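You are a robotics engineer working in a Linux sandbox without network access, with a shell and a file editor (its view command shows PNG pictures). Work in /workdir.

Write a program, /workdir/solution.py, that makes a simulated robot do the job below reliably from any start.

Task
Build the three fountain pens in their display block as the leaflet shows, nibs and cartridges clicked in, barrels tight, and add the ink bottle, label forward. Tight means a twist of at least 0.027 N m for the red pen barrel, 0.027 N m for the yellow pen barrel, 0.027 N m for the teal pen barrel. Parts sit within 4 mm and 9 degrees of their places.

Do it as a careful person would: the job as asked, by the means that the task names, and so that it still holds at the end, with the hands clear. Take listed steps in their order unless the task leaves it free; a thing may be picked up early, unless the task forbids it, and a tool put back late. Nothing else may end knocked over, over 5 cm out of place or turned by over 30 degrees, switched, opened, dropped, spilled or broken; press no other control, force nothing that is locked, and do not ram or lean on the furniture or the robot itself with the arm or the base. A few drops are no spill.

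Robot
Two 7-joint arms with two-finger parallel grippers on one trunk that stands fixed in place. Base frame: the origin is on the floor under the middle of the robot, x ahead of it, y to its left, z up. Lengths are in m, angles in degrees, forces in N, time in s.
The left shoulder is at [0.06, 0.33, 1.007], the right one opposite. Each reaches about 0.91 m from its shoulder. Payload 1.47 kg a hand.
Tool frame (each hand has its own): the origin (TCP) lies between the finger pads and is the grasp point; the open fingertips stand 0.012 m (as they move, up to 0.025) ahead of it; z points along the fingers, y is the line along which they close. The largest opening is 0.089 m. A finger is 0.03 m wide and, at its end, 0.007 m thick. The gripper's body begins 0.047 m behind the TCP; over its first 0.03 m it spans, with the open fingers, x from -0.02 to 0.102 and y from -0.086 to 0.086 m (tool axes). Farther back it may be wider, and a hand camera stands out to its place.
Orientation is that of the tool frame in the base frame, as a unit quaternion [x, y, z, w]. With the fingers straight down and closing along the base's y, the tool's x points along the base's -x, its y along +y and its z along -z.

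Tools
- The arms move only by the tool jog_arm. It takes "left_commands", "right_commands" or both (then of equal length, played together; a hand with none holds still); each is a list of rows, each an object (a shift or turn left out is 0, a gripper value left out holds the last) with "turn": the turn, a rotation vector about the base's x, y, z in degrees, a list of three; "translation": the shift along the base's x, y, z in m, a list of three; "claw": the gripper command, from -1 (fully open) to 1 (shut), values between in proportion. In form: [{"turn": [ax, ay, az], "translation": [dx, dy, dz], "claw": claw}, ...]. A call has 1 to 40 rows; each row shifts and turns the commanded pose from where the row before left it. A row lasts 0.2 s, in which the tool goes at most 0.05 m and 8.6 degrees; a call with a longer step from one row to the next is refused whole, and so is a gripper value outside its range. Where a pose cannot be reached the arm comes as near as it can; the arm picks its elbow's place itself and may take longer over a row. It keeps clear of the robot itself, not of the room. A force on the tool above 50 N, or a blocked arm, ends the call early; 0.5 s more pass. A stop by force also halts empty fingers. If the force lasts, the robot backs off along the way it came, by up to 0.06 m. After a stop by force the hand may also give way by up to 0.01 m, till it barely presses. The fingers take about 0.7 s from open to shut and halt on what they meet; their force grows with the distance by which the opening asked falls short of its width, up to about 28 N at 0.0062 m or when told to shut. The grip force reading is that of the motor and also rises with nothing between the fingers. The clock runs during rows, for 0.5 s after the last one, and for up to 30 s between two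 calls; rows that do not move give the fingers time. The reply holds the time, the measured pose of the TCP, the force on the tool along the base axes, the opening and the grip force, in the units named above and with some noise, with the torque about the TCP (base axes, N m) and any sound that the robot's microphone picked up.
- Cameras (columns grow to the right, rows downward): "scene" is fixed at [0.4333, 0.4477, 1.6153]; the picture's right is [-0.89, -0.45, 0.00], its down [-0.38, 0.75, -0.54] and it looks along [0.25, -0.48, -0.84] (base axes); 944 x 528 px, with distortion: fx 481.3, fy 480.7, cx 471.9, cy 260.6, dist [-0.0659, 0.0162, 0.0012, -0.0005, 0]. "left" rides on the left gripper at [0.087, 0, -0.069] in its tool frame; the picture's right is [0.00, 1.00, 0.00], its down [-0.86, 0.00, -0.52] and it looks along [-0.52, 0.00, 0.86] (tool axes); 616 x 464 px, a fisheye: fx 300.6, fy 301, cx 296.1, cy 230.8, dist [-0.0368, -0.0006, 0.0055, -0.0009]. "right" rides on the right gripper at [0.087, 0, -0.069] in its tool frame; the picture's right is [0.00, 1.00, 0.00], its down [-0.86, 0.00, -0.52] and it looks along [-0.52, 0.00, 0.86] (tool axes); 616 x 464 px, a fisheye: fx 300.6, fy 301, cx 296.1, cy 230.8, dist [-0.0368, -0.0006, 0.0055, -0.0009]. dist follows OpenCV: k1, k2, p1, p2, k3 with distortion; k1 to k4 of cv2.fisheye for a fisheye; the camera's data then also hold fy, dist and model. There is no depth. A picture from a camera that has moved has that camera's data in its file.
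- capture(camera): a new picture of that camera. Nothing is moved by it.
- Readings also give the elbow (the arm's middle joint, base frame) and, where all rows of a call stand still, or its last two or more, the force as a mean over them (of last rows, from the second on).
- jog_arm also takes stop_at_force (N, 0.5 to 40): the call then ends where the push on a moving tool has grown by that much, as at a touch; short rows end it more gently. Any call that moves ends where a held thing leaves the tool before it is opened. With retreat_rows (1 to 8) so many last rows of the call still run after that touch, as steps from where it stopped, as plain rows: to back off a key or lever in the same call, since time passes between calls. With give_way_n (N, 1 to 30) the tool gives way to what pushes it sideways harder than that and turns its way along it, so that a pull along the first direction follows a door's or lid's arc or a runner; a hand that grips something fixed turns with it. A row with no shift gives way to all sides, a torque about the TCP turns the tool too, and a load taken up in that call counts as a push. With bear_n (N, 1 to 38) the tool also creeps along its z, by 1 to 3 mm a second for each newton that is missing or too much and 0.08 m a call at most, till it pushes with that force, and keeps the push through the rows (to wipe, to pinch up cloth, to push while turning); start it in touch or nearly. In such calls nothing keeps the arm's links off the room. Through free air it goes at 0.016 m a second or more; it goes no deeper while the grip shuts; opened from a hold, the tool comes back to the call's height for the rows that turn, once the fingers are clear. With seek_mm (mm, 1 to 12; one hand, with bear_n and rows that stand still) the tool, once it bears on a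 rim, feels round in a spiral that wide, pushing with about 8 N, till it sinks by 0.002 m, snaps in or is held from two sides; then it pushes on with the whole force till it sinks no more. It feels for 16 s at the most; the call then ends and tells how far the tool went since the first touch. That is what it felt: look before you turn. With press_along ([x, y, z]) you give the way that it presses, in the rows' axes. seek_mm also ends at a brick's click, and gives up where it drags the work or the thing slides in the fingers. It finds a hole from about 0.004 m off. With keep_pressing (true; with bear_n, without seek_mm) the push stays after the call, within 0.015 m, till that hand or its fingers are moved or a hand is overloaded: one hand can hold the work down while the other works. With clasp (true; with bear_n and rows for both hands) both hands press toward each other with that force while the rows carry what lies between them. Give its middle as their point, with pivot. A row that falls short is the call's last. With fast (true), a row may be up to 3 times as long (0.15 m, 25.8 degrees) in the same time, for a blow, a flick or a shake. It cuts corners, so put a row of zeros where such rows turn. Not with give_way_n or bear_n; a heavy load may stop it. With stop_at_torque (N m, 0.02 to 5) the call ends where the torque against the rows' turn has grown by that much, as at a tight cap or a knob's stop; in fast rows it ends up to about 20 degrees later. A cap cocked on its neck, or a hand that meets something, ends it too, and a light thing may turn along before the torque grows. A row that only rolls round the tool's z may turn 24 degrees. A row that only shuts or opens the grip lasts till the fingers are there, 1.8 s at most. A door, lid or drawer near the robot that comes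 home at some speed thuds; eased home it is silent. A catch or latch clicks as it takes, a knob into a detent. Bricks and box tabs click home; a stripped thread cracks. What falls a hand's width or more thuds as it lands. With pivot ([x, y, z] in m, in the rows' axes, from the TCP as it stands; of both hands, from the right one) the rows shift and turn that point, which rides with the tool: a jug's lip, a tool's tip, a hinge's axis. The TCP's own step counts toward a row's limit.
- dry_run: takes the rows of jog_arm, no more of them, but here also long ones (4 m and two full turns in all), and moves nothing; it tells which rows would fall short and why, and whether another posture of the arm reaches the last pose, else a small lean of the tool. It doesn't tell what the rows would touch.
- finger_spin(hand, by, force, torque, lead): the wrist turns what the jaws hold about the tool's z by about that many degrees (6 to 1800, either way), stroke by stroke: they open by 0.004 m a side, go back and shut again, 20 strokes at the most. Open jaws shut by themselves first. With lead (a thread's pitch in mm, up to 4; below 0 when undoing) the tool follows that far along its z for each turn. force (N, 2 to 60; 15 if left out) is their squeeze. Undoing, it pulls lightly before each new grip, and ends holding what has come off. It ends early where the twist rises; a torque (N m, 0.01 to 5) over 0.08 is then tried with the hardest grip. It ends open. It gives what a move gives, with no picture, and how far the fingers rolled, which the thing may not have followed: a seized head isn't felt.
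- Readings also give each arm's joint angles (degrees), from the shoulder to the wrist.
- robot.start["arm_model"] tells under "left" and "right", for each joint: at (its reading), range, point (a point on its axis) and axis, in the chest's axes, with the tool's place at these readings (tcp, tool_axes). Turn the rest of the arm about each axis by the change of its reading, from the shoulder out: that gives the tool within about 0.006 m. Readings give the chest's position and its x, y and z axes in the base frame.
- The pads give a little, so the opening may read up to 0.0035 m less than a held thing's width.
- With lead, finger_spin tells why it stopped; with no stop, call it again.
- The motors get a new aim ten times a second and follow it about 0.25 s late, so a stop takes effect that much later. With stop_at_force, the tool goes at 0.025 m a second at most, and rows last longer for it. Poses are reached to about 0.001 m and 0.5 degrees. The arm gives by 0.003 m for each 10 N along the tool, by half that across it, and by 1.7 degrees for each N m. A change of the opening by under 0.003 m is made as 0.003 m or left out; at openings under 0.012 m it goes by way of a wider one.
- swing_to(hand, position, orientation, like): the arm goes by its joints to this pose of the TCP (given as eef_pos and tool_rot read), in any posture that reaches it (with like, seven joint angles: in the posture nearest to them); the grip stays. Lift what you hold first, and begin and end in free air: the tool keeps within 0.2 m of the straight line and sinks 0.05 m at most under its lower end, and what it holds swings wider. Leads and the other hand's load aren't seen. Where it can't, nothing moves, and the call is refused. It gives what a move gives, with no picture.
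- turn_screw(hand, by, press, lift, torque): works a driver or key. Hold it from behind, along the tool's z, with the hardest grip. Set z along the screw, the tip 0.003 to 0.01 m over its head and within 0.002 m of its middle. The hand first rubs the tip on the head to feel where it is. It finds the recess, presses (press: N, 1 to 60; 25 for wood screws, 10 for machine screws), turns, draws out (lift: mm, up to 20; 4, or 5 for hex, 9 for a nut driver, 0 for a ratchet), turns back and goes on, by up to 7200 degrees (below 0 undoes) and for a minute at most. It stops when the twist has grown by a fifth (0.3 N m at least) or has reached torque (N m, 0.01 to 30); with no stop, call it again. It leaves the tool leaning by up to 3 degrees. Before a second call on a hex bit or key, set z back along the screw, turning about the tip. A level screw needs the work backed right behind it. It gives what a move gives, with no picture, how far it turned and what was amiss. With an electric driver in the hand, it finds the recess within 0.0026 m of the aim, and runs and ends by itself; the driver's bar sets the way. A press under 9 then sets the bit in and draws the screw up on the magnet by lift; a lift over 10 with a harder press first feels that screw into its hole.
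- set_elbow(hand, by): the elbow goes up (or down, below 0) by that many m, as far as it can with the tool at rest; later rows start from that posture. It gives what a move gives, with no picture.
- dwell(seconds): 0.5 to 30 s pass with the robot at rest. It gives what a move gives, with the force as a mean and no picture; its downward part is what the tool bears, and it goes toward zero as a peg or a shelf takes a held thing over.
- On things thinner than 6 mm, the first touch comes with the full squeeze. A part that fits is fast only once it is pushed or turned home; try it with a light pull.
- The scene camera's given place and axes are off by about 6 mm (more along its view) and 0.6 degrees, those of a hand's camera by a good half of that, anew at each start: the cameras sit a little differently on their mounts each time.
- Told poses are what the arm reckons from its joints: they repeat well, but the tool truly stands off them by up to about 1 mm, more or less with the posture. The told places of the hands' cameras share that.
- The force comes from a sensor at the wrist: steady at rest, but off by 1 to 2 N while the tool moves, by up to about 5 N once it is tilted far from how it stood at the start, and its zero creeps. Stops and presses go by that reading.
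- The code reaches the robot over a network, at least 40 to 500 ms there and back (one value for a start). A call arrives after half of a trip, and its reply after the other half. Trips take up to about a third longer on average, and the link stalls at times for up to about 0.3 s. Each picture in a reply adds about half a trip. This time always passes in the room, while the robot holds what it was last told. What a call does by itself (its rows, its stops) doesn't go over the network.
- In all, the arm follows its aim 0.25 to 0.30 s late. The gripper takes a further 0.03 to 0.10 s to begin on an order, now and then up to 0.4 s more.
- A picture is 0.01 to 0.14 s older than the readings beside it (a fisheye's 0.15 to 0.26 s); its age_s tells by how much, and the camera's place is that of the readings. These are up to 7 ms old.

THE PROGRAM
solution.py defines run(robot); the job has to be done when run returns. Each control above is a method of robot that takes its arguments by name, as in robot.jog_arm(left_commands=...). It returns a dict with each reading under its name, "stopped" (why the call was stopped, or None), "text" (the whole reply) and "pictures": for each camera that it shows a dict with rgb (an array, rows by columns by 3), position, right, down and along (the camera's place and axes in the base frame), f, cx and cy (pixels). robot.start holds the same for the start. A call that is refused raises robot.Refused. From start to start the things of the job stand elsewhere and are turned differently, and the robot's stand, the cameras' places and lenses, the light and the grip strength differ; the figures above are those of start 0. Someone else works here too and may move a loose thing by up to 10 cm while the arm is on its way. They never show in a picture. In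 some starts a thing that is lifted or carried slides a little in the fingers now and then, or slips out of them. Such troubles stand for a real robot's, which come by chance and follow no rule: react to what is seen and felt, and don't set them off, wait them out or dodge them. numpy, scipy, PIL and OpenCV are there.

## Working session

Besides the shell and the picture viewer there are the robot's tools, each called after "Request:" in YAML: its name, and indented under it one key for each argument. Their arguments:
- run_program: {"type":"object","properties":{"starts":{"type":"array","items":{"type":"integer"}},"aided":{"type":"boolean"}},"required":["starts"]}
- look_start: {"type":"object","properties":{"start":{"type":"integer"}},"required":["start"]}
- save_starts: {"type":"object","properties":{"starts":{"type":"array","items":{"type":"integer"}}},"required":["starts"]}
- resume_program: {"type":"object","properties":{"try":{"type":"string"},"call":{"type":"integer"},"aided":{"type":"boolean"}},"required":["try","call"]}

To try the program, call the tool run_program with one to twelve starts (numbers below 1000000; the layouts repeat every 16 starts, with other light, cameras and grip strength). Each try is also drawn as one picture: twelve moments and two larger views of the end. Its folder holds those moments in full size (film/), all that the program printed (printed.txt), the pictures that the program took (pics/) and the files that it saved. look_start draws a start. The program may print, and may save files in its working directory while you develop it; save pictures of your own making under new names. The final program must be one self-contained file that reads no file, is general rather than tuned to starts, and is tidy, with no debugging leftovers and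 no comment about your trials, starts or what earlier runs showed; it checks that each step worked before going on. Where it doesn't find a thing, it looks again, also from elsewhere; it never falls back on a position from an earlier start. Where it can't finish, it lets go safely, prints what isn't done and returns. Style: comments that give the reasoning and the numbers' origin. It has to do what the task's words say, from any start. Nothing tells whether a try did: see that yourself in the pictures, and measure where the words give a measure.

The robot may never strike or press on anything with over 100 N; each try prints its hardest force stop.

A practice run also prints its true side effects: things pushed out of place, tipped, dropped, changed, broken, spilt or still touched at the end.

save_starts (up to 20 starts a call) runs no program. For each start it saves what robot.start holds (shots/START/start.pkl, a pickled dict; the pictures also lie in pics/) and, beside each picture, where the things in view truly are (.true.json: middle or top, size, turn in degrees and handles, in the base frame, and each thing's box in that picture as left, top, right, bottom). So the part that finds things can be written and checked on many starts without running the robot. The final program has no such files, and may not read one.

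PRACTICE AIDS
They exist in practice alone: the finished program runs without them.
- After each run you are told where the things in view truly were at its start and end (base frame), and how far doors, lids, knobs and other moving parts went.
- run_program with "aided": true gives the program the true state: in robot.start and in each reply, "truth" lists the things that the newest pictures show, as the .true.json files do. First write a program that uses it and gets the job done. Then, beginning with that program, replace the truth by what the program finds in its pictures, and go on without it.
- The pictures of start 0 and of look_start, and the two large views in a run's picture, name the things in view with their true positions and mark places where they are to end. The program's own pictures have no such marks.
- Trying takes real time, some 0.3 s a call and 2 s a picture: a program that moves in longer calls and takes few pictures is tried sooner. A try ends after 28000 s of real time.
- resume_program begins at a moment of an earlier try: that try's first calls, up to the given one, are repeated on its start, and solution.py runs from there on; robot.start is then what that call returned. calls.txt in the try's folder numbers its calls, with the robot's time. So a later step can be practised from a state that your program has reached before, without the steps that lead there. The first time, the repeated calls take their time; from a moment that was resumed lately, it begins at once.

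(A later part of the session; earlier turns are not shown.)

Request:
run_program:
  starts: [0,1,2,3]
  aided: true

```text
start 0: the program ran to its end; ended at 970 s after 570 calls; force stops 0; side effects: none; picture: runs/040_start0/film.png
truly, at the start (base frame, m): pen display block middle [0.775, 0.008, 0.756], turned -94.0 degrees; red pen cap middle [0.712, 0.273, 0.775], turned -105.0 degrees; yellow pen cap middle [0.697, 0.215, 0.775], turned -105.0 degrees; teal pen cap middle [0.727, 0.331, 0.775], turned -105.0 degrees; square ink bottle middle [0.578, -0.17, 0.77], turned -58.0 degrees; red nib unit middle [0.637, 0.231, 0.785], turned -105.0 degrees; red ink cartridge middle [0.705, -0.338, 0.769], turned -84.0 degrees; red pen barrel middle [0.758, -0.272, 0.785], turned -84.0 degrees; yellow nib unit middle [0.668, 0.347, 0.785], turned -105.0 degrees; yellow ink cartridge middle [0.699, -0.278, 0.769], turned -84.0 degrees; yellow pen barrel middle [0.765, -0.331, 0.785], turned -84.0 degrees; teal nib unit middle [0.652, 0.289, 0.785], turned -105.0 degrees; teal ink cartridge middle [0.692, -0.219, 0.769], turned -84.0 degrees; teal pen barrel middle [0.752, -0.212, 0.785], turned -84.0 degrees; pen parts rack middle [0.684, 0.281, 0.765], turned -105.0 degrees; pen parts rack middle [0.729, -0.275, 0.75], turned -84.0 degrees
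truly, at the end (base frame, m): pen display block middle [0.775, 0.008, 0.756], turned -94.0 degrees; red pen cap middle [0.768, 0.129, 0.78], turned 158.0 degrees; yellow pen cap middle [0.777, 0.037, 0.781], turned 41.0 degrees; teal pen cap middle [0.771, -0.022, 0.781], turned -95.0 degrees; square ink bottle middle [0.768, -0.076, 0.78], turned -94.0 degrees; red nib unit middle [0.782, 0.098, 0.77], turned -94.0 degrees; red ink cartridge middle [0.705, -0.338, 0.769], turned -84.0 degrees; red pen barrel middle [0.758, -0.272, 0.785], turned -84.0 degrees; yellow nib unit middle [0.776, 0.038, 0.808], turned -94.0 degrees; yellow ink cartridge middle [0.705, -0.084, 0.744], turned -6.0 degrees; yellow pen barrel middle [0.765, -0.331, 0.785], turned -84.0 degrees; teal nib unit middle [0.772, -0.022, 0.808], turned -96.0 degrees; teal ink cartridge middle [0.772, -0.022, 0.836], turned -83.0 degrees; teal pen barrel middle [0.772, -0.022, 0.858], turned -70.0 degrees; pen parts rack middle [0.685, 0.284, 0.765], turned -104.0 degrees; pen parts rack middle [0.729, -0.275, 0.75], turned -84.0 degrees
 Not done: red nib, red cartridge, yellow cartridge, red barrel, yellow barrel

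start 1: the program ran to its end; ended at 1563 s after 899 calls; force stops 0; side effects: none; picture: runs/040_start1/film.png
truly, at the start (base frame, m): pen display block middle [0.791, -0.009, 0.756], turned -78.0 degrees; red pen cap middle [0.643, 0.234, 0.775], turned -103.0 degrees; yellow pen cap middle [0.63, 0.176, 0.775], turned -103.0 degrees; teal pen cap middle [0.657, 0.292, 0.775], turned -103.0 degrees; square ink bottle middle [0.607, -0.105, 0.77], turned -72.0 degrees; red nib unit middle [0.57, 0.19, 0.785], turned -103.0 degrees; red ink cartridge middle [0.671, -0.316, 0.769], turned -85.0 degrees; red pen barrel middle [0.725, -0.251, 0.785], turned -85.0 degrees; yellow nib unit middle [0.597, 0.306, 0.785], turned -103.0 degrees; yellow ink cartridge middle [0.666, -0.256, 0.769], turned -85.0 degrees; yellow pen barrel middle [0.731, -0.311, 0.785], turned -85.0 degrees; teal nib unit middle [0.583, 0.248, 0.785], turned -103.0 degrees; teal ink cartridge middle [0.661, -0.196, 0.769], turned -85.0 degrees; teal pen barrel middle [0.72, -0.191, 0.785], turned -85.0 degrees; pen parts rack middle [0.696, -0.254, 0.75], turned -85.0 degrees
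truly, at the end (base frame, m): pen display block middle [0.791, -0.009, 0.756], turned -78.0 degrees; red pen cap middle [0.772, 0.079, 0.781], turned -81.0 degrees; yellow pen cap middle [0.784, 0.021, 0.781], turned -77.0 degrees; teal pen cap middle [0.795, -0.038, 0.781], turned -80.0 degrees; square ink bottle middle [0.809, -0.092, 0.78], turned -78.0 degrees; red nib unit middle [0.773, 0.079, 0.808], turned -80.0 degrees; red pen barrel middle [0.773, 0.079, 0.858], turned -64.0 degrees; yellow nib unit middle [0.785, 0.021, 0.808], turned -78.0 degrees; yellow ink cartridge middle [0.785, 0.021, 0.836], turned -67.0 degrees; yellow pen barrel middle [0.793, 0.08, 0.78], turned -167.0 degrees; teal nib unit middle [0.796, -0.038, 0.808], turned 39.0 degrees; teal ink cartridge middle [0.796, -0.038, 0.836], turned -81.0 degrees; teal pen barrel middle [0.796, -0.038, 0.858], turned -79.0 degrees; pen parts rack middle [0.619, 0.245, 0.765], turned -104.0 degrees; pen parts rack middle [0.695, -0.254, 0.75], turned -85.0 degrees
 Not done: yellow barrel

start 2: the program ran to its end; ended at 1466 s after 825 calls; force stops 0; side effects: none; picture: runs/040_start2/film.png
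truly, at the start (base frame, m): pen display block middle [0.689, -0.001, 0.756], turned -69.0 degrees; red pen cap middle [0.737, 0.28, 0.775], turned -98.0 degrees; yellow pen cap middle [0.729, 0.22, 0.775], turned -98.0 degrees; teal pen cap middle [0.745, 0.339, 0.775], turned -98.0 degrees; square ink bottle middle [0.581, -0.23, 0.77], turned -47.0 degrees; red nib unit middle [0.668, 0.229, 0.785], turned -98.0 degrees; red ink cartridge middle [0.704, -0.331, 0.769], turned -114.0 degrees; red pen barrel middle [0.784, -0.301, 0.785], turned -114.0 degrees; yellow nib unit middle [0.684, 0.348, 0.785], turned -98.0 degrees; yellow ink cartridge middle [0.729, -0.276, 0.769], turned -114.0 degrees; yellow pen barrel middle [0.759, -0.356, 0.785], turned -114.0 degrees; teal nib unit middle [0.676, 0.288, 0.785], turned -98.0 degrees; teal ink cartridge middle [0.753, -0.222, 0.769], turned -114.0 degrees; teal pen barrel middle [0.808, -0.246, 0.785], turned -114.0 degrees
truly, at the end (base frame, m): pen display block middle [0.689, -0.001, 0.756], turned -69.0 degrees; red pen cap middle [0.655, 0.083, 0.781], turned -67.0 degrees; yellow pen cap middle [0.677, 0.027, 0.781], turned -71.0 degrees; teal pen cap middle [0.699, -0.03, 0.781], turned -71.0 degrees; square ink bottle middle [0.721, -0.08, 0.78], turned -69.0 degrees; red nib unit middle [0.657, 0.083, 0.808], turned -67.0 degrees; red pen barrel middle [0.657, 0.083, 0.858], turned -83.0 degrees; yellow nib unit middle [0.678, 0.027, 0.808], turned -70.0 degrees; yellow pen barrel middle [0.678, 0.027, 0.858], turned -76.0 degrees; teal nib unit middle [0.7, -0.029, 0.808], turned -72.0 degrees; teal ink cartridge middle [0.7, -0.029, 0.836], turned -103.0 degrees; teal pen barrel middle [0.7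, -0.03, 0.858], turned -98.0 degrees; pen parts rack middle [0.708, 0.284, 0.765], turned -98.0 degrees; pen parts rack middle [0.751, -0.29, 0.75], turned -116.0 degrees
 Done.

start 3: the program ran to its end; ended at 1167 s after 611 calls; force stops 0; side effects: none; picture: runs/040_start3/film.png
truly, at the start (base frame, m): pen display block middle [0.739, 0.003, 0.756], turned -63.0 degrees; red pen cap middle [0.726, 0.285, 0.775], turned -57.0 degrees; yellow pen cap middle [0.759, 0.235, 0.775], turned -57.0 degrees; teal pen cap middle [0.694, 0.335, 0.775], turned -57.0 degrees; square ink bottle middle [0.555, -0.118, 0.77], turned -89.0 degrees; red nib unit middle [0.707, 0.201, 0.785], turned -57.0 degrees; red ink cartridge middle [0.67, -0.33, 0.769], turned -120.0 degrees; red pen barrel middle [0.752, -0.308, 0.785], turned -120.0 degrees; yellow nib unit middle [0.642, 0.302, 0.785], turned -57.0 degrees; yellow ink cartridge middle [0.7, -0.278, 0.769], turned -120.0 degrees; yellow pen barrel middle [0.722, -0.36, 0.785], turned -120.0 degrees; teal nib unit middle [0.674, 0.252, 0.785], turned -57.0 degrees; teal ink cartridge middle [0.729, -0.226, 0.769], turned -120.0 degrees; teal pen barrel middle [0.781, -0.256, 0.785], turned -120.0 degrees; pack of birthday cards middle [0.566, -0.87, 0.95], turned -90.0 degrees; pack of birthday cards middle [0.7, -0.737, 1.197], turned 180.0 degrees
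truly, at the end (base frame, m): pen display block middle [0.739, 0.003, 0.756], turned -63.0 degrees; red pen cap middle [0.698, 0.082, 0.781], turned -65.0 degrees; yellow pen cap middle [0.725, 0.029, 0.781], turned -66.0 degrees; teal pen cap middle [0.751, -0.025, 0.781], turned -64.0 degrees; square ink bottle middle [0.777, -0.074, 0.78], turned -64.0 degrees; red nib unit middle [0.699, 0.083, 0.808], turned -70.0 degrees; red pen barrel middle [0.699, 0.083, 0.858], turned -92.0 degrees; yellow nib unit middle [0.726, 0.029, 0.808], turned -74.0 degrees; yellow pen barrel middle [0.726, 0.029, 0.858], turned -100.0 degrees; teal nib unit middle [0.752, -0.025, 0.808], turned -68.0 degrees; teal ink cartridge middle [0.752, -0.025, 0.836], turned -150.0 degrees; teal pen barrel middle [0.752, -0.025, 0.858], turned -110.0 degrees; pen parts rack middle [0.702, 0.269, 0.765], turned -57.0 degrees; pen parts rack middle [0.726, -0.29, 0.75], turned -120.0 degrees
 Done.
```

```bash
cd /workdir; ls; ls runs | tail -20; grep NOTE runs/040_start*/log.txt | cut -c1-260
```

```text
dev
final.py
mk.sh
pics
runs
shots
solution.py
src
src_v1
start0
034_start55
035_start55
036_start56
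037_start49
037_start55
037_start56
037_start64
037_start65
037_start66
037_start67
037_start68
037_start69
037_start70
038_start0
039_start67
039_start70
040_start0
040_start1
040_start2
040_start3
runs/040_start0/log.txt:NOTE DROP yellow cap carry [0.703 0.07  0.877]
runs/040_start0/log.txt:NOTE UNFINISHED yellow cap add_part the held thing left the tool
runs/040_start0/log.txt:NOTE   saw y cap 0.85 [0.736 0.177 0.75 ] az 43 tilt 91 err [-0.  2.  2.] T 133.0 90
runs/040_start0/log.txt:NOTE UNFINISHED yellow cap add_part the left hand fell short
runs/040_start0/log.txt:NOTE   saw y cap 0.72 [0.736 0.176 0.75 ] az 43 tilt 86 err [-0.  1.  2.] T 133.0 90
runs/040_start0/log.txt:NOTE UNFINISHED yellow cap add_part the left hand fell short
runs/040_start0/log.txt:NOTE   grip l aside 60 lean 35 skew 0.03 up 121 hold 0.046 False
runs/040_start0/log.txt:NOTE UNFINISHED yellow cap add_part stopped in row 3 (left hand): the held thing left the tool; the commanded pose is now the measured one
runs/040_start0/log.txt:NOTE   saw y cap 0.71 [0.762 0.16  0.749] az 38 tilt 86 err [-1.  3. -0.] T -52.0 90
runs/040_start0/log.txt:NOTE UNFINISHED yellow cap add_part the left hand fell short
runs/040_start0/log.txt:NOTE   grip l aside 50 lean 30 skew 0.07 up 116 hold 0.046 False
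runs/040_start0/log.txt:NOTE   saw y cap 0.78 [0.572 0.32  0.749] az -116 tilt 86 err [-0.  2.  1.] T -26.0 90
runs/040_start0/log.txt:NOTE   grip l aside -120 lean -20 skew 0.03 up 66 hold 0.035 True
runs/040_start0/log.txt:NOTE   saw y cap 0.50 [0.776 0.041 0.78 ] az -125 tilt 1 err [-1.  4. -1.] T 41.0 0
runs/040_start0/log.txt:NOTE RECOVERED yellow cap in pen
runs/040_start0/log.txt:NOTE DROP red cap peck [0.779 0.101 0.826]
runs/040_start0/log.txt:NOTE UNFINISHED red cap add_part it slipped from the fingers
runs/040_start0/log.txt:NOTE   saw r cap 0.26 [0.779 0.099 0.779] az 67 tilt 1 err [ 1.  1. -2.] T -92.0 0
runs/040_start0/log.txt:NOTE RECOVERED red cap in pen
runs/040_start0/log.txt:NOTE UNFINISHED red nib click_in it does not click
runs/040_start0/log.txt:NOTE UNFINISHED red nib click_in it was not between the fingers
runs/040_start0/log.txt:NOTE UNFINISHED red nib click_in it was not between the fingers
runs/040_start0/log.txt:NOTE UNFINISHED red nib click_in it was not between the fingers
runs/040_start0/log.txt:NOTE FAILED red nib
runs/040_start0/log.txt:NOTE DROP yellow cartridge carry [ 0.703 -0.037  0.903]
runs/040_start0/log.txt:NOTE UNFINISHED yellow cartridge add_part the held thing left the tool
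runs/040_start0/log.txt:NOTE   saw y cartridge 0.72 [ 0.706 -0.083  0.743] az 82 tilt 91 err [ 1.  1. -1.] T -6.0 90
runs/040_start0/log.txt:NOTE UNFINISHED yellow cartridge add_part the right hand fell short
runs/040_start0/log.txt:NOTE UNFINISHED yellow cartridge add_part there is no room for the fingers where it lies
runs/040_start0/log.txt:NOTE   saw y cartridge 0.73 [ 0.706 -0.082  0.742] az 84 tilt 89 err [ 1.  2. -2.] T -6.0 90
runs/040_start0/log.txt:NOTE UNFINISHED yellow cartridge add_part the right hand fell short
runs/040_start0/log.txt:NOTE UNFINISHED yellow cartridge add_part there is no room for the fingers where it lies
runs/040_start0/log.txt:NOTE   saw y cartridge 0.74 [ 0.706 -0.082  0.742] az 83 tilt 90 err [ 1.  2. -2.] T -6.0 90
runs/040_start0/log.txt:NOTE UNFINISHED yellow cartridge add_part the right hand fell short
runs/040_start0/log.txt:NOTE UNFINISHED yellow cartridge add_part there is no room for the fingers where it lies
runs/040_start0/log.txt:NOTE FAILED yellow cartridge
runs/040_start0/log.txt:NOTE DROP teal cartridge carry [ 0.693 -0.218  0.853]
runs/040_start0/log.txt:NOTE UNFINISHED teal cartridge add_part the held thing left the tool
runs/040_start0/log.txt:NOTE   saw t cartridge 0.78 [ 0.694 -0.216  0.765] az -2 tilt 5 err [ 1.  2. -4.] T -100.0 0
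runs/040_start0/log.txt:NOTE RECOVERED teal cartridge in slot
runs/040_start1/log.txt:NOTE UNFINISHED teal cap seat the left hand fell short
runs/040_start1/log.txt:NOTE DROP yellow cap peck [0.784 0.023 0.826]
runs/040_start1/log.txt:NOTE UNFINISHED yellow cap add_part it slipped from the fingers
runs/040_start1/log.txt:NOTE   saw y cap 0.39 [0.785 0.023 0.778] az 24 tilt 2 err [ 1.  2. -3.] T -77.0 0
runs/040_start1/log.txt:NOTE RECOVERED yellow cap in pen
runs/040_start1/log.txt:NOTE DROP teal nib lift [0.585 0.252 0.827]
runs/040_start1/log.txt:NOTE UNFINISHED teal nib add_part the held thing left the tool
runs/040_start1/log.txt:NOTE   saw t nib 0.42 [0.589 0.251 0.79 ] az 160 tilt 15 err [3. 1. 5.] T -98.0 0
runs/040_start1/log.txt:NOTE   grip l aside -10 lean 45 skew 0.00 up 29 hold 0.033 True
runs/040_start1/log.txt:NOTE   saw t nib 0.39 [0.59  0.242 0.797] az -1 tilt 77 err [ 3.  4. -0.] T 66.0 84
runs/040_start1/log.txt:NOTE   grip l aside 10 lean -20 skew 0.04 up 57 hold 0.011 True
runs/040_start1/log.txt:NOTE   saw t nib 0.38 [0.592 0.256 0.797] az -1 tilt 77 err [1. 4. 1.] T 59.0 79
runs/040_start1/log.txt:NOTE UNFINISHED teal nib add_part the left hand fell short
runs/040_start1/log.txt:NOTE   grip l aside 5 lean -20 skew 0.03 up 57 hold 0.011 True
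runs/040_start1/log.txt:NOTE   saw t nib 0.46 [0.586 0.253 0.785] az 169 tilt 1 err [ 1.  2. -0.] T 16.0 0
runs/040_start1/log.txt:NOTE RECOVERED teal nib in slot
runs/040_start1/log.txt:NOTE UNFINISHED teal nib add_part the left hand fell short
runs/040_start1/log.txt:NOTE DROP yellow barrel hover [0.786 0.021 0.916]
runs/040_start1/log.txt:NOTE UNFINISHED yellow barrel add_part the held thing left the tool
runs/040_start1/log.txt:NOTE   saw y barrel 0.59 [0.764 0.012 0.804] az -101 tilt 2 err [ 2.  1. -8.] T -53.0 0
runs/040_start1/log.txt:NOTE   grip r aside 0 lean 60 skew 0.04 up 58 hold 0.048 True
runs/040_start1/log.txt:NOTE   saw y barrel 0.67 [ 0.774 -0.308  0.761] az -5 tilt 113 err [ 0. -2.  1.] T -100.0 114
runs/040_start1/log.txt:NOTE   grip r aside -5 lean 35 skew 0.04 up 148 hold 0.051 False
runs/040_start1/log.txt:NOTE   saw y barrel 0.66 [ 0.581 -0.287  0.748] az 123 tilt 87 err [-3.  3. -0.] T -147.0 90
runs/040_start1/log.txt:NOTE   grip r aside 120 lean -20 skew 0.04 up 67 hold 0.030 True
runs/040_start1/log.txt:NOTE   saw y barrel 0.55 [0.781 0.014 0.794] az -84 tilt 10 err [ 51. 325.   9.] T 76.0 178
runs/040_start1/log.txt:NOTE   saw y barrel 0.54 [ 0.732 -0.311  0.795] az 101 tilt 12 err [ 2. -0. 10.] T 76.0 178
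runs/040_start1/log.txt:NOTE   saw y barrel 0.58 [0.78  0.012 0.79 ] az -47 tilt 7 err [ 50. 323.   5.] T 76.0 178
runs/040_start1/log.txt:NOTE   saw y barrel 0.42 [0.78  0.017 0.798] az -167 tilt 18 err [ 50. 328.  13.] T 76.0 178
runs/040_start1/log.txt:NOTE   saw y barrel 0.63 [ 0.732 -0.313  0.796] az 99 tilt 16 err [ 2. -2. 11.] T 76.0 178
runs/040_start1/log.txt:NOTE   saw y barrel 0.58 [0.781 0.012 0.791] az -61 tilt 8 err [ 51. 323.   6.] T 76.0 178
runs/040_start1/log.txt:NOTE   saw y barrel 0.33 [0.796 0.013 0.811] az 0 tilt 2 err [ 66. 324.  26.] T 76.0 178
runs/040_start1/log.txt:NOTE   saw y barrel 0.59 [ 0.732 -0.312  0.795] az 95 tilt 15 err [ 2. -1. 10.] T 76.0 178
runs/040_start1/log.txt:NOTE   saw y barrel 0.55 [0.78  0.013 0.79 ] az -54 tilt 9 err [ 50. 324.   5.] T 76.0 178
runs/040_start1/log.txt:NOTE   saw y barrel 0.65 [ 0.73  -0.312  0.787] az 1 tilt 1 err [ 0. -1.  2.] T 76.0 178
runs/040_start1/log.txt:NOTE   saw y barrel 0.54 [ 0.732 -0.311  0.785] az -136 tilt 1 err [2. 0. 0.] T 76.0 178
runs/040_start1/log.txt:NOTE RECOVERED yellow barrel in slot
runs/040_start1/log.txt:NOTE UNFINISHED yellow barrel tighten the right hand fell short
runs/040_start1/log.txt:NOTE UNFINISHED yellow barrel tighten there is no barrel between the fingers
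runs/040_start1/log.txt:NOTE UNFINISHED yellow barrel tighten there is no barrel between the fingers
runs/040_start1/log.txt:NOTE UNFINISHED yellow barrel tighten there is no barrel between the fingers
runs/040_start1/log.txt:NOTE UNFINISHED yellow barrel tighten there is no barrel between the fingers
runs/040_start1/log.txt:NOTE FAILED yellow barrel
runs/040_start2/log.txt:NOTE DROP teal cap peck [ 0.7   -0.026  0.826]
runs/040_start2/log.txt:NOTE UNFINISHED teal cap add_part it slipped from the fingers
runs/040_start2/log.txt:NOTE   saw t cap 0.40 [ 0.817 -0.255  0.789] az -7 tilt 5 err [ 119. -225.    8.] T -68.0 0
runs/040_start2/log.txt:NOTE UNFINISHED teal cap add_part the right hand fell short
runs/040_start2/log.txt:NOTE   saw t cap 0.64 [ 0.699 -0.025  0.781] az -73 tilt 4 err [ 1.  5. -0.] T -68.0 0
runs/040_start2/log.txt:NOTE   saw t cap 0.41 [ 0.802 -0.239  0.802] az -58 tilt 4 err [ 104. -209.   21.] T -68.0 0
runs/040_start2/log.txt:NOTE UNFINISHED teal cap add_part the right hand fell short
runs/040_start2/log.txt:NOTE   saw t cap 0.60 [ 0.703 -0.028  0.781] az -165 tilt 2 err [ 5.  2. -0.] T -68.0 0
runs/040_start2/log.txt:NOTE   saw t cap 0.39 [ 0.816 -0.255  0.789] az -43 tilt 2 err [ 118. -225.    8.] T -68.0 0
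runs/040_start2/log.txt:NOTE UNFINISHED teal cap add_part the right hand fell short
runs/040_start2/log.txt:NOTE   saw t cap 0.67 [ 0.698 -0.024  0.781] az -72 tilt 6 err [ 0.  6. -0.] T -68.0 0
runs/040_start2/log.txt:NOTE   saw t cap 0.31 [0.741 0.281 0.781] az 167 tilt 14 err [ 43. 311.   0.] T -68.0 0
runs/040_start2/log.txt:NOTE UNFINISHED teal cap add_part the left hand fell short
runs/040_start2/log.txt:NOTE   saw t cap 0.34 [ 0.7   -0.026  0.781] az -80 tilt 95 err [2. 4. 0.] T -68.0 0
runs/040_start2/log.txt:NOTE UNFINISHED teal cap add_part the left hand fell short
runs/040_start2/log.txt:NOTE   saw t cap 0.38 [ 0.698 -0.03   0.785] az 137 tilt 1 err [ 0. -0.  4.] T -68.0 0
runs/040_start2/log.txt:NOTE RECOVERED teal cap in pen
runs/040_start2/log.txt:NOTE UNFINISHED teal cap seat the right hand fell short
runs/040_start2/log.txt:NOTE DROP red cartridge peck [0.657 0.083 0.865]
runs/040_start2/log.txt:NOTE UNFINISHED red cartridge add_part it does not go in
runs/040_start2/log.txt:NOTE UNFINISHED red cartridge add_part the right hand fell short
runs/040_start2/log.txt:NOTE   saw r cartridge 0.65 [ 0.701 -0.334  0.768] az -61 tilt 9 err [ 2. -0. -1.] T -100.0 10
runs/040_start2/log.txt:NOTE RECOVERED red cartridge in slot
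runs/040_start2/log.txt:NOTE DROP yellow barrel lift [ 0.753 -0.357  0.823]
runs/040_start2/log.txt:NOTE UNFINISHED yellow barrel add_part the held thing left the tool
runs/040_start2/log.txt:NOTE UNFINISHED yellow barrel add_part the right hand fell short
runs/040_start2/log.txt:NOTE UNFINISHED yellow barrel add_part the right hand fell short
runs/040_start2/log.txt:NOTE   saw y barrel 0.65 [ 0.753 -0.358  0.787] az 132 tilt 4 err [ 1. -1.  2.] T -108.0 0
runs/040_start2/log.txt:NOTE RECOVERED yellow barrel in slot
runs/040_start3/log.txt:NOTE DROP red cap peck [0.699 0.082 0.826]
runs/040_start3/log.txt:NOTE UNFINISHED red cap add_part it slipped from the fingers
runs/040_start3/log.txt:NOTE   saw r cap 0.30 [0.699 0.082 0.781] az -128 tilt 1 err [ 1.  0. -0.] T -62.0 0
runs/040_start3/log.txt:NOTE RECOVERED red cap in pen
runs/040_start3/log.txt:NOTE UNFINISHED red cap seat the left hand fell short
runs/040_start3/log.txt:NOTE DROP yellow nib peck [0.726 0.029 0.853]
runs/040_start3/log.txt:NOTE UNFINISHED yellow nib add_part it slipped from the fingers
runs/040_start3/log.txt:NOTE   saw y nib 0.37 [0.725 0.029 0.81 ] az 164 tilt 1 err [-0. -0.  3.] T -70.0 0
runs/040_start3/log.txt:NOTE RECOVERED yellow nib in pen
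runs/040_start3/log.txt:NOTE UNFINISHED yellow nib click_in the left hand fell short
runs/040_start3/log.txt:NOTE DROP red nib carry [0.707 0.201 0.878]
runs/040_start3/log.txt:NOTE UNFINISHED red nib add_part the held thing left the tool
runs/040_start3/log.txt:NOTE   saw r nib 0.33 [0.707 0.201 0.788] az 146 tilt 1 err [ 0. -1.  3.] T -64.0 0
runs/040_start3/log.txt:NOTE RECOVERED red nib in slot
runs/040_start3/log.txt:NOTE DROP red cartridge carry [0.63  0.039 0.866]
runs/040_start3/log.txt:NOTE UNFINISHED red cartridge add_part the held thing left the tool
runs/040_start3/log.txt:NOTE   saw r cartridge 0.49 [0.638 0.037 0.766] az -170 tilt 2 err [ 1. -1.  2.] T -118.0 0
runs/040_start3/log.txt:NOTE   grip r aside 0 lean 35 skew 0.02 up 32 hold 0.028 True
runs/040_start3/log.txt:NOTE   saw r cartridge 0.51 [ 0.669 -0.327  0.77 ] az 174 tilt 2 err [0. 2. 1.] T -149.0 0
runs/040_start3/log.txt:NOTE RECOVERED red cartridge in slot
runs/040_start3/log.txt:NOTE DROP teal cartridge carry [ 0.73  -0.224  0.903]
runs/040_start3/log.txt:NOTE UNFINISHED teal cartridge add_part the held thing left the tool
runs/040_start3/log.txt:NOTE   saw t cartridge 0.65 [ 0.728 -0.222  0.772] az 148 tilt 6 err [-1.  2.  3.] T -165.0 7
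runs/040_start3/log.txt:NOTE RECOVERED teal cartridge in slot
runs/040_start3/log.txt:NOTE UNFINISHED teal cartridge add_part the right hand fell short
runs/040_start3/log.txt:NOTE DROP yellow barrel peck [0.724 0.03  0.915]
runs/040_start3/log.txt:NOTE UNFINISHED yellow barrel add_part it slipped from the fingers
runs/040_start3/log.txt:NOTE   saw y barrel 0.70 [0.726 0.028 0.864] az 121 tilt 5 err [ 1. -1.  1.] T -97.0 0
runs/040_start3/log.txt:NOTE RECOVERED yellow barrel in pen
```

```bash
cd /workdir; wc src/*; cat src/a_head.py src/c_motion.py
```

```text
   48   241  1642 src/a_head.py
  116   910  6908 src/b2_stray.py
  239  1653 12308 src/b_vision.py
  281  1862 14363 src/c_motion.py
  505  3512 29088 src/d_job.py
 1189  8178 64309 total
"""Build three fountain pens in their display block and add the ink bottle.

The order is the leaflet's: caps, nibs, cartridges, barrels, bottle. The block, the two racks
and the bottle are found by fitting their outlines to the hand cameras' pictures, anew before
every grip and every insertion. The last millimetre of each insertion is found by touch.

Lengths are in m, angles in degrees, forces in N. The things' sizes and the heights of their
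rims and seats are measured ones; the figures of arms and cameras are from the robot's data.
"""
from collections import namedtuple
from contextlib import contextmanager, suppress
from copy import copy
from functools import cache
from itertools import permutations, product

import cv2
import numpy as np
from scipy.spatial.transform import Rotation

UP = np.array([0.0, 0.0, 1.0])
TABLE = 0.74


class Unfinished(Exception):
    """A step did not work; the message tells what was seen or felt."""


def heading(azimuth):
    """The level unit vector at this azimuth (degrees from the base's x)."""
    angle = np.radians(azimuth)
    return np.stack([np.cos(angle), np.sin(angle), 0 * angle], -1)


def at(point, z):
    return np.array([point[0], point[1], z])


def placed(pose, points):
    """Points given as (to the right, to the back, height) on a thing at pose (x, y, facing),
    in the base frame. Facing is the azimuth along which one looks at the thing's front."""
    axes = np.array([heading(pose[2] - 90), heading(pose[2]), UP])
    return np.asarray(points, float) @ axes + at(pose, 0)


def unit(vectors):
    return vectors / np.linalg.norm(vectors, axis=-1, keepdims=True)


# ---------------------------------------------------------------- moving

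OPENING = 0.0888
# Points in the tool's axes. The hand always leans, so that it passes over the neighbouring
# parts, and pinches with the lower corner of its pads; all moves are moves of that corner.
CORNER = np.array([-0.015, 0, 0.0243])
CAMERA = np.array([0.087, 0, -0.069])
WRIST = np.array([-0.076, 0, -0.247])
# Joint angles with elbow up and wrist straight, far from every joint's limit.
EASY_POSTURE = [5, -9, 0, 125, 0, 44, 0]
PAUSE = [{}]  # a row of zeros: the arm lags its aim by a row and would cut corners without it


def stance(azimuth, lean):
    """The tool's orientation with the fingers pointing this far from straight down toward
    this azimuth, and closing level."""
    lean = np.radians(lean)
    x = np.cos(lean) * heading(azimuth) + np.sin(lean) * UP
    z = np.sin(lean) * heading(azimuth) - np.cos(lean) * UP
    return Rotation.from_matrix(np.array([x, np.cross(z, x), z]).T)


@cache
def hand_points(gap):
    """Points about 0.01 m apart that fill the hand, in the tool's axes and from the corner."""
    sections = np.array([  # z, x from, x to, half the width: wrist, body with camera, links, fingers
        (-0.28, -0.125, -0.02, 0.05), (-0.15, -0.06, 0.06, 0.05), (-0.08, -0.025, 0.115, 0.075),
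        (-0.045, -0.022, 0.106, 0.075), (-0.044, -0.016, 0.016, 0.06), (0.005, -0.015, 0.015, gap / 2 + 0.012),
        (CORNER[2], -0.015, 0.015, gap / 2 + 0.008)])
    points = []
    for z in np.union1d(sections[:, 0], np.arange(-0.28, CORNER[2], 0.008)):
        back, front, half = (np.interp(z, sections[:, 0], column) for column in sections.T[1:])
        points += [(x, y, z) for x in np.linspace(back, front, 12) for y in np.linspace(-half, half, 15)]
    return np.array(points) - CORNER


def claw(gap):
    """A row that opens or shuts the fingers to this gap."""
    return [{"claw": 1 - 2 * gap / OPENING}]


class Arm:
    """One arm, the aim that it was last given, and the correction of its camera's mount."""

    def __init__(self, robot, hand):
        self.robot, self.hand = robot, hand
        self.side = 1 if hand == "left" else -1
        self.shoulder = np.array([0.06, 0.33 * self.side, 1.007])
        self.home = np.array([0.555, 0.3 * self.side, 0.995])
        self.mount = np.zeros(6)
        self.hold = 0.0  # how far the foot of what it holds hangs below the corner
        self.read(robot.start)
        self.aim_here()

    def read(self, reply):
        self.rotation = Rotation.from_quat(reply[f"{self.hand}_tool_rot"])
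        self.point = reply[f"{self.hand}_eef_pos"] + self.rotation.apply(CORNER)
        self.force = np.array(reply[f"{self.hand}_contact_force"])
        torque = reply[f"{self.hand}_ft_torque"] - np.cross(self.rotation.apply(CORNER), self.force)
        self.twist = torque[2]  # about the upright through the corner
        self.gap, self.squeeze = reply[f"{self.hand}_finger_gap"], reply[f"{self.hand}_grasp_force"]
        self.joints = np.array(reply[f"{self.hand}_joint angles"])

    def aim_here(self):
        self.aim, self.aim_rotation, self.owed = self.point, self.rotation, np.zeros(3)

    @property
    def foot(self):
        return self.point[2] - self.hold

    def bearing(self, point):
        return np.degrees(np.arctan2(point[1] - self.shoulder[1], point[0] - self.shoulder[0]))

    def reaches(self, point, azimuth, lean):
        """Up to 0.63 m from shoulder to wrist the elbow is still bent and the arm follows well."""
        wrist = point + stance(azimuth, lean).apply(WRIST - CORNER)
        return np.linalg.norm(wrist - self.shoulder) < 0.63

    def rows(self, point, rotation=None, step=0.04, turn_step=8):
        """Rows that take the corner straight from the last aim to this one."""
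        start, first = self.aim, self.aim_rotation
        self.aim, self.aim_rotation = point, first if rotation is None else rotation
        turn = (self.aim_rotation * first.inv()).as_rotvec(degrees=True)
        count = 1 + int(max(np.linalg.norm(point - start) / step, np.linalg.norm(turn) / turn_step) - 1e-6)
        shares = np.linspace(0, 1, count + 1)[:, None]
        turned = Rotation.from_rotvec(shares * turn, degrees=True) * first
        rows = []
        for shift in np.diff(start + shares * (point - start) - turned.apply(CORNER), axis=0):
            # The robot rounds each shift to 0.1 mm; the remainder goes into the next row.
            rounded = (shift + self.owed).round(4)
            self.owed = self.owed + shift - rounded
            rows.append({"translation": rounded.tolist(), "turn": (turn / count).tolist()})
        return rows

    def could_follow(self, *poses):
        """Whether the arm could go through these poses from the posture that it has."""
        twin = copy(self)
        rows = [row for pose in poses for row in twin.rows(*pose, step=0.05, turn_step=20)]
        return "fall short" not in self.robot.dry_run(**{f"{self.hand}_commands": rows})["text"]

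    def fits(self, relief, point, azimuth, lean, gap):
        """Whether the hand gets from its home to this pose and, but for its very tips, meets nothing."""
        if not self.reaches(point, azimuth, lean):
            return False
        hand = point + stance(azimuth, lean).apply(hand_points(round(gap, 3)))
        return ((hand[:, 2] > relief.under(hand) - 0.003).all()
                and self.could_follow((at(point, self.home[2]), stance(azimuth, lean)), (point, None)))

    def play(self, rows, **stops):
        """Play rows, in calls of at most 40, until one of the calls is stopped."""
        for first in range(0, len(rows), 40):
            reply = self.robot.jog_arm(**{f"{self.hand}_commands": rows[first:first + 40]}, **stops)
            self.read(reply)
            if reply["stopped"]:
                break
        return reply

    def move(self, rows, exact=True):
        """Play rows through free air. Unless the pose is only one to look from, it must be reached."""
        stopped = self.play(rows)["stopped"]
        if not stopped and np.linalg.norm(self.point - self.aim) > 0.002:
            stopped = self.play(2 * PAUSE)["stopped"]  # it may only be late
        if stopped or np.linalg.norm(self.point - self.aim) > 0.003:
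            self.aim_here()
            if stopped or exact:
                raise Unfinished(stopped or f"the {self.hand} hand fell short")
        # Rows are relative, so the aim is eased toward the readings lest the two drift apart;
        # eased only, as a single pose is off by some 0.5 mm.
        self.aim = self.aim + 0.3 * (self.point - self.aim)
        astray = (self.rotation * self.aim_rotation.inv()).as_rotvec()
        self.aim_rotation = Rotation.from_rotvec(0.3 * astray) * self.aim_rotation

    def over(self, point, rotation, clear=0.0, exact=True):
        """Go up, across and down to a pose, crossing with the held part's foot at clear or higher."""
        z = max(self.aim[2], point[2], clear + self.hold)
        rows = self.rows(at(self.aim, z), step=0.03) + PAUSE if z > self.aim[2] + 0.003 else []
        rows += self.rows(at(point, z), rotation)
        self.move(rows + (PAUSE + self.rows(point, step=0.03) if z > point[2] + 0.001 else []), exact)

    def feel(self, foot, force=2.5):
        """Go down till the foot is at this height; tells whether it touched something first."""
        rows = self.rows(at(self.aim, foot + self.hold), step=0.004)
        touched = bool(self.play(rows, stop_at_force=force)["stopped"])
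        if touched:
            self.aim = at(self.aim, self.point[2] - 0.0005)
        return touched

    def release(self, gap):
        self.play(claw(gap))
        self.hold = 0.0

    def stand_off(self, target, azimuth, lean, height, clear):
        """Go where the camera has the target 11 degrees above its axis, clear of the fingers.
        The axis is tilted 31 degrees from the fingers, hence the 20."""
        eye = stance(azimuth, lean).apply(CAMERA - CORNER)
        ahead = (height + eye[2] - target[2]) * np.tan(np.radians(lean - 20))
        point = at(target - eye - ahead * heading(azimuth), height)
        self.over(point, stance(azimuth, lean), clear, exact=False)

    def look(self):
        picture = self.robot.capture(camera=self.hand)["pictures"][self.hand]
        return View(picture, self.gap, self.mount)

    def swing_home(self):
        rotation = stance(0, 20)
        with suppress(self.robot.Refused):  # then the arm goes on in the posture that it has
            self.read(self.robot.swing_to(hand=self.hand, like=EASY_POSTURE,
                                          position=(self.home - rotation.apply(CORNER)).tolist(),
                                          orientation=rotation.as_quat().tolist()))
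            self.aim_here()

    def go_home(self):
        """Draw back to the arm's own side. The joints drift into twisted postures from move to
        move and would end at their limits, so here they are brought back."""
        if np.linalg.norm(self.point - self.home) > 0.01:
            with suppress(Unfinished):
                self.over(self.home, stance(0, 20))
        if abs(self.joints - EASY_POSTURE).max() > 25:
            self.swing_home()

    @contextmanager
    def carrying(self):
        """Where the carrying fails with the thing still in hand, set it down where it was taken."""
        point, rotation = self.aim, self.aim_rotation
        try:
            yield
        except Unfinished:
            if self.hold and self.gap > 0.004:
                self.aim_here()
                self.go_home()
                self.over(point + 0.03 * UP, rotation)
                self.feel(point[2] - self.hold)
            raise


def take(arm, foot, rotation, pinch, length, width):
    """Come down with open fingers around an upright thing, and pinch it so far above its foot."""
    arm.over(foot + (length + 0.006) * UP, rotation)
    if arm.feel(foot[2] + pinch, force=4):
        raise Unfinished("the fingers met something on the way down")
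    arm.play(claw(0))
    if abs(arm.gap - width) > 0.003:
        raise Unfinished("it was not between the fingers")
    arm.hold = arm.point[2] - foot[2]


def peck(arm, aim, rim, inside, goal, play, tries=80):
    """Lower the held part at aim toward the height goal; tells whether its foot got below inside.
    After a touch it is lifted over the rim and tried beside, since dragged along it would take
    the loose work with it. play is how far from the hole's middle the part still goes in."""
    offsets = np.mgrid[-4:4.1:0.2, -4:4.1:0.2, 0:1].reshape(3, -1).T / 1000
    misses = []
    for _ in range(tries):
        asked, touched = arm.aim, arm.feel(goal)
        if arm.gap < 0.004:
            raise Unfinished("it slipped from the fingers")
        if not touched or arm.foot < inside:
            return True
        if 0.001 < arm.foot - rim < 0.006:  # it met the rim early, so it has slid down in the fingers
            arm.hold += arm.foot - rim - 0.0005
        # Each miss makes the hole less likely where the hand was and, less so, where it was sent.
        # Sight is mostly good to 1 mm, but a part that has tipped in the fingers adds up to 3 mm.
        misses += [(arm.point, 0.75), (at(asked, arm.point[2]), 0.25)]
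        odds = (1 + (offsets ** 2).sum(1) / 0.002 ** 2) ** -2
        for point, weight in misses:
            if point[2] - arm.hold >= inside:
                odds *= 1 - weight * np.exp(-((offsets - at(point - aim, 0)) ** 2).sum(1) / (2 * play ** 2))
        lifted = max(arm.foot, rim) + 0.005 + arm.hold
        arm.move(arm.rows(at(arm.aim, lifted), step=0.01) + PAUSE
                 + arm.rows(at(aim + offsets[odds.argmax()], lifted)))
    return False


def click(arm):
    """Push the held part down, some 5 N more each time; tells whether it snapped in. Pushed
    straight it takes 9 to 15 N; if it holds out, it is let go to right itself, and taken anew."""
    forward = unit(at(arm.rotation.apply(UP), 0))
    for most in (16, 21, 26, 26):
        start, snapped = arm.point, False
        for _ in range(9):
            # A leaning hand gives way forward under the load; that is taken back to push straight.
            astray = 0.7 * at(arm.point - start, 0) + 0.001 * forward
            reply = arm.play(arm.rows(arm.aim - astray - 0.006 * UP, step=0.003))
            snapped = "snap" in reply["text"]
            if snapped or reply["stopped"] or arm.force[2] > most:
                break
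        arm.play(arm.rows(at(start, arm.point[2] + 0.0003), step=0.006))
        if snapped:
            return True
        arm.play(claw(0.02) + claw(0))
    return False


def screw_down(arm, axis, azimuth, half, lean):
    """Turn a barrel clockwise about its axis, by strokes of the whole hand from half to the one
    side of this azimuth to half to the other; tells whether it got tight."""
    # The thread is three turns of 1.6 mm; 70 degrees more take up the play and wind up the pads.
    needed = int(np.ceil((3 * 360 + 70) / (2 * half)))
    asked, tight = BARREL.width - 0.0032, False
    for stroke in range(1, needed + 9):
        point = axis - min(0.005, 0.0016 * (stroke - 1) * 2 * half / 360) * UP
        arm.move(arm.rows(point, stance(azimuth + half, lean)))
        arm.play(claw(asked) + arm.rows(point - 0.0004 * UP, stance(azimuth - half, lean)) + 3 * PAUSE)
        if arm.gap < 0.0145:
            raise Unfinished("there is no barrel between the fingers")
        # Squeezing with 11 to 16 N, the pads slip at 0.07 to 0.13 N m: well above tight, and too
        # little to turn the block. Grippers differ, so the gap is led by the force (4.5 N a mm).
        asked += 0.7 * (arm.squeeze - np.clip(12 + stroke - needed, 11, 16)) / 4500
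        # The sensor's zero creeps and is off while the hand moves, so the twist is what goes at
        # rest when the fingers open. That is good to 0.02 N m, hence 0.05 for the 0.027 asked.
        wound = arm.twist
        arm.play(claw(0.028) + 3 * PAUSE)
        tight = stroke >= needed and wound - arm.twist > 0.05
        if tight:
            break
    # The pen has gone along till its clip is wedged in the notch, and turns back freely.
    arm.play(claw(asked) + 3 * PAUSE + arm.rows(arm.aim, stance(azimuth - half + 4, lean)) + PAUSE)
    arm.release(0.028)
    return tight
```

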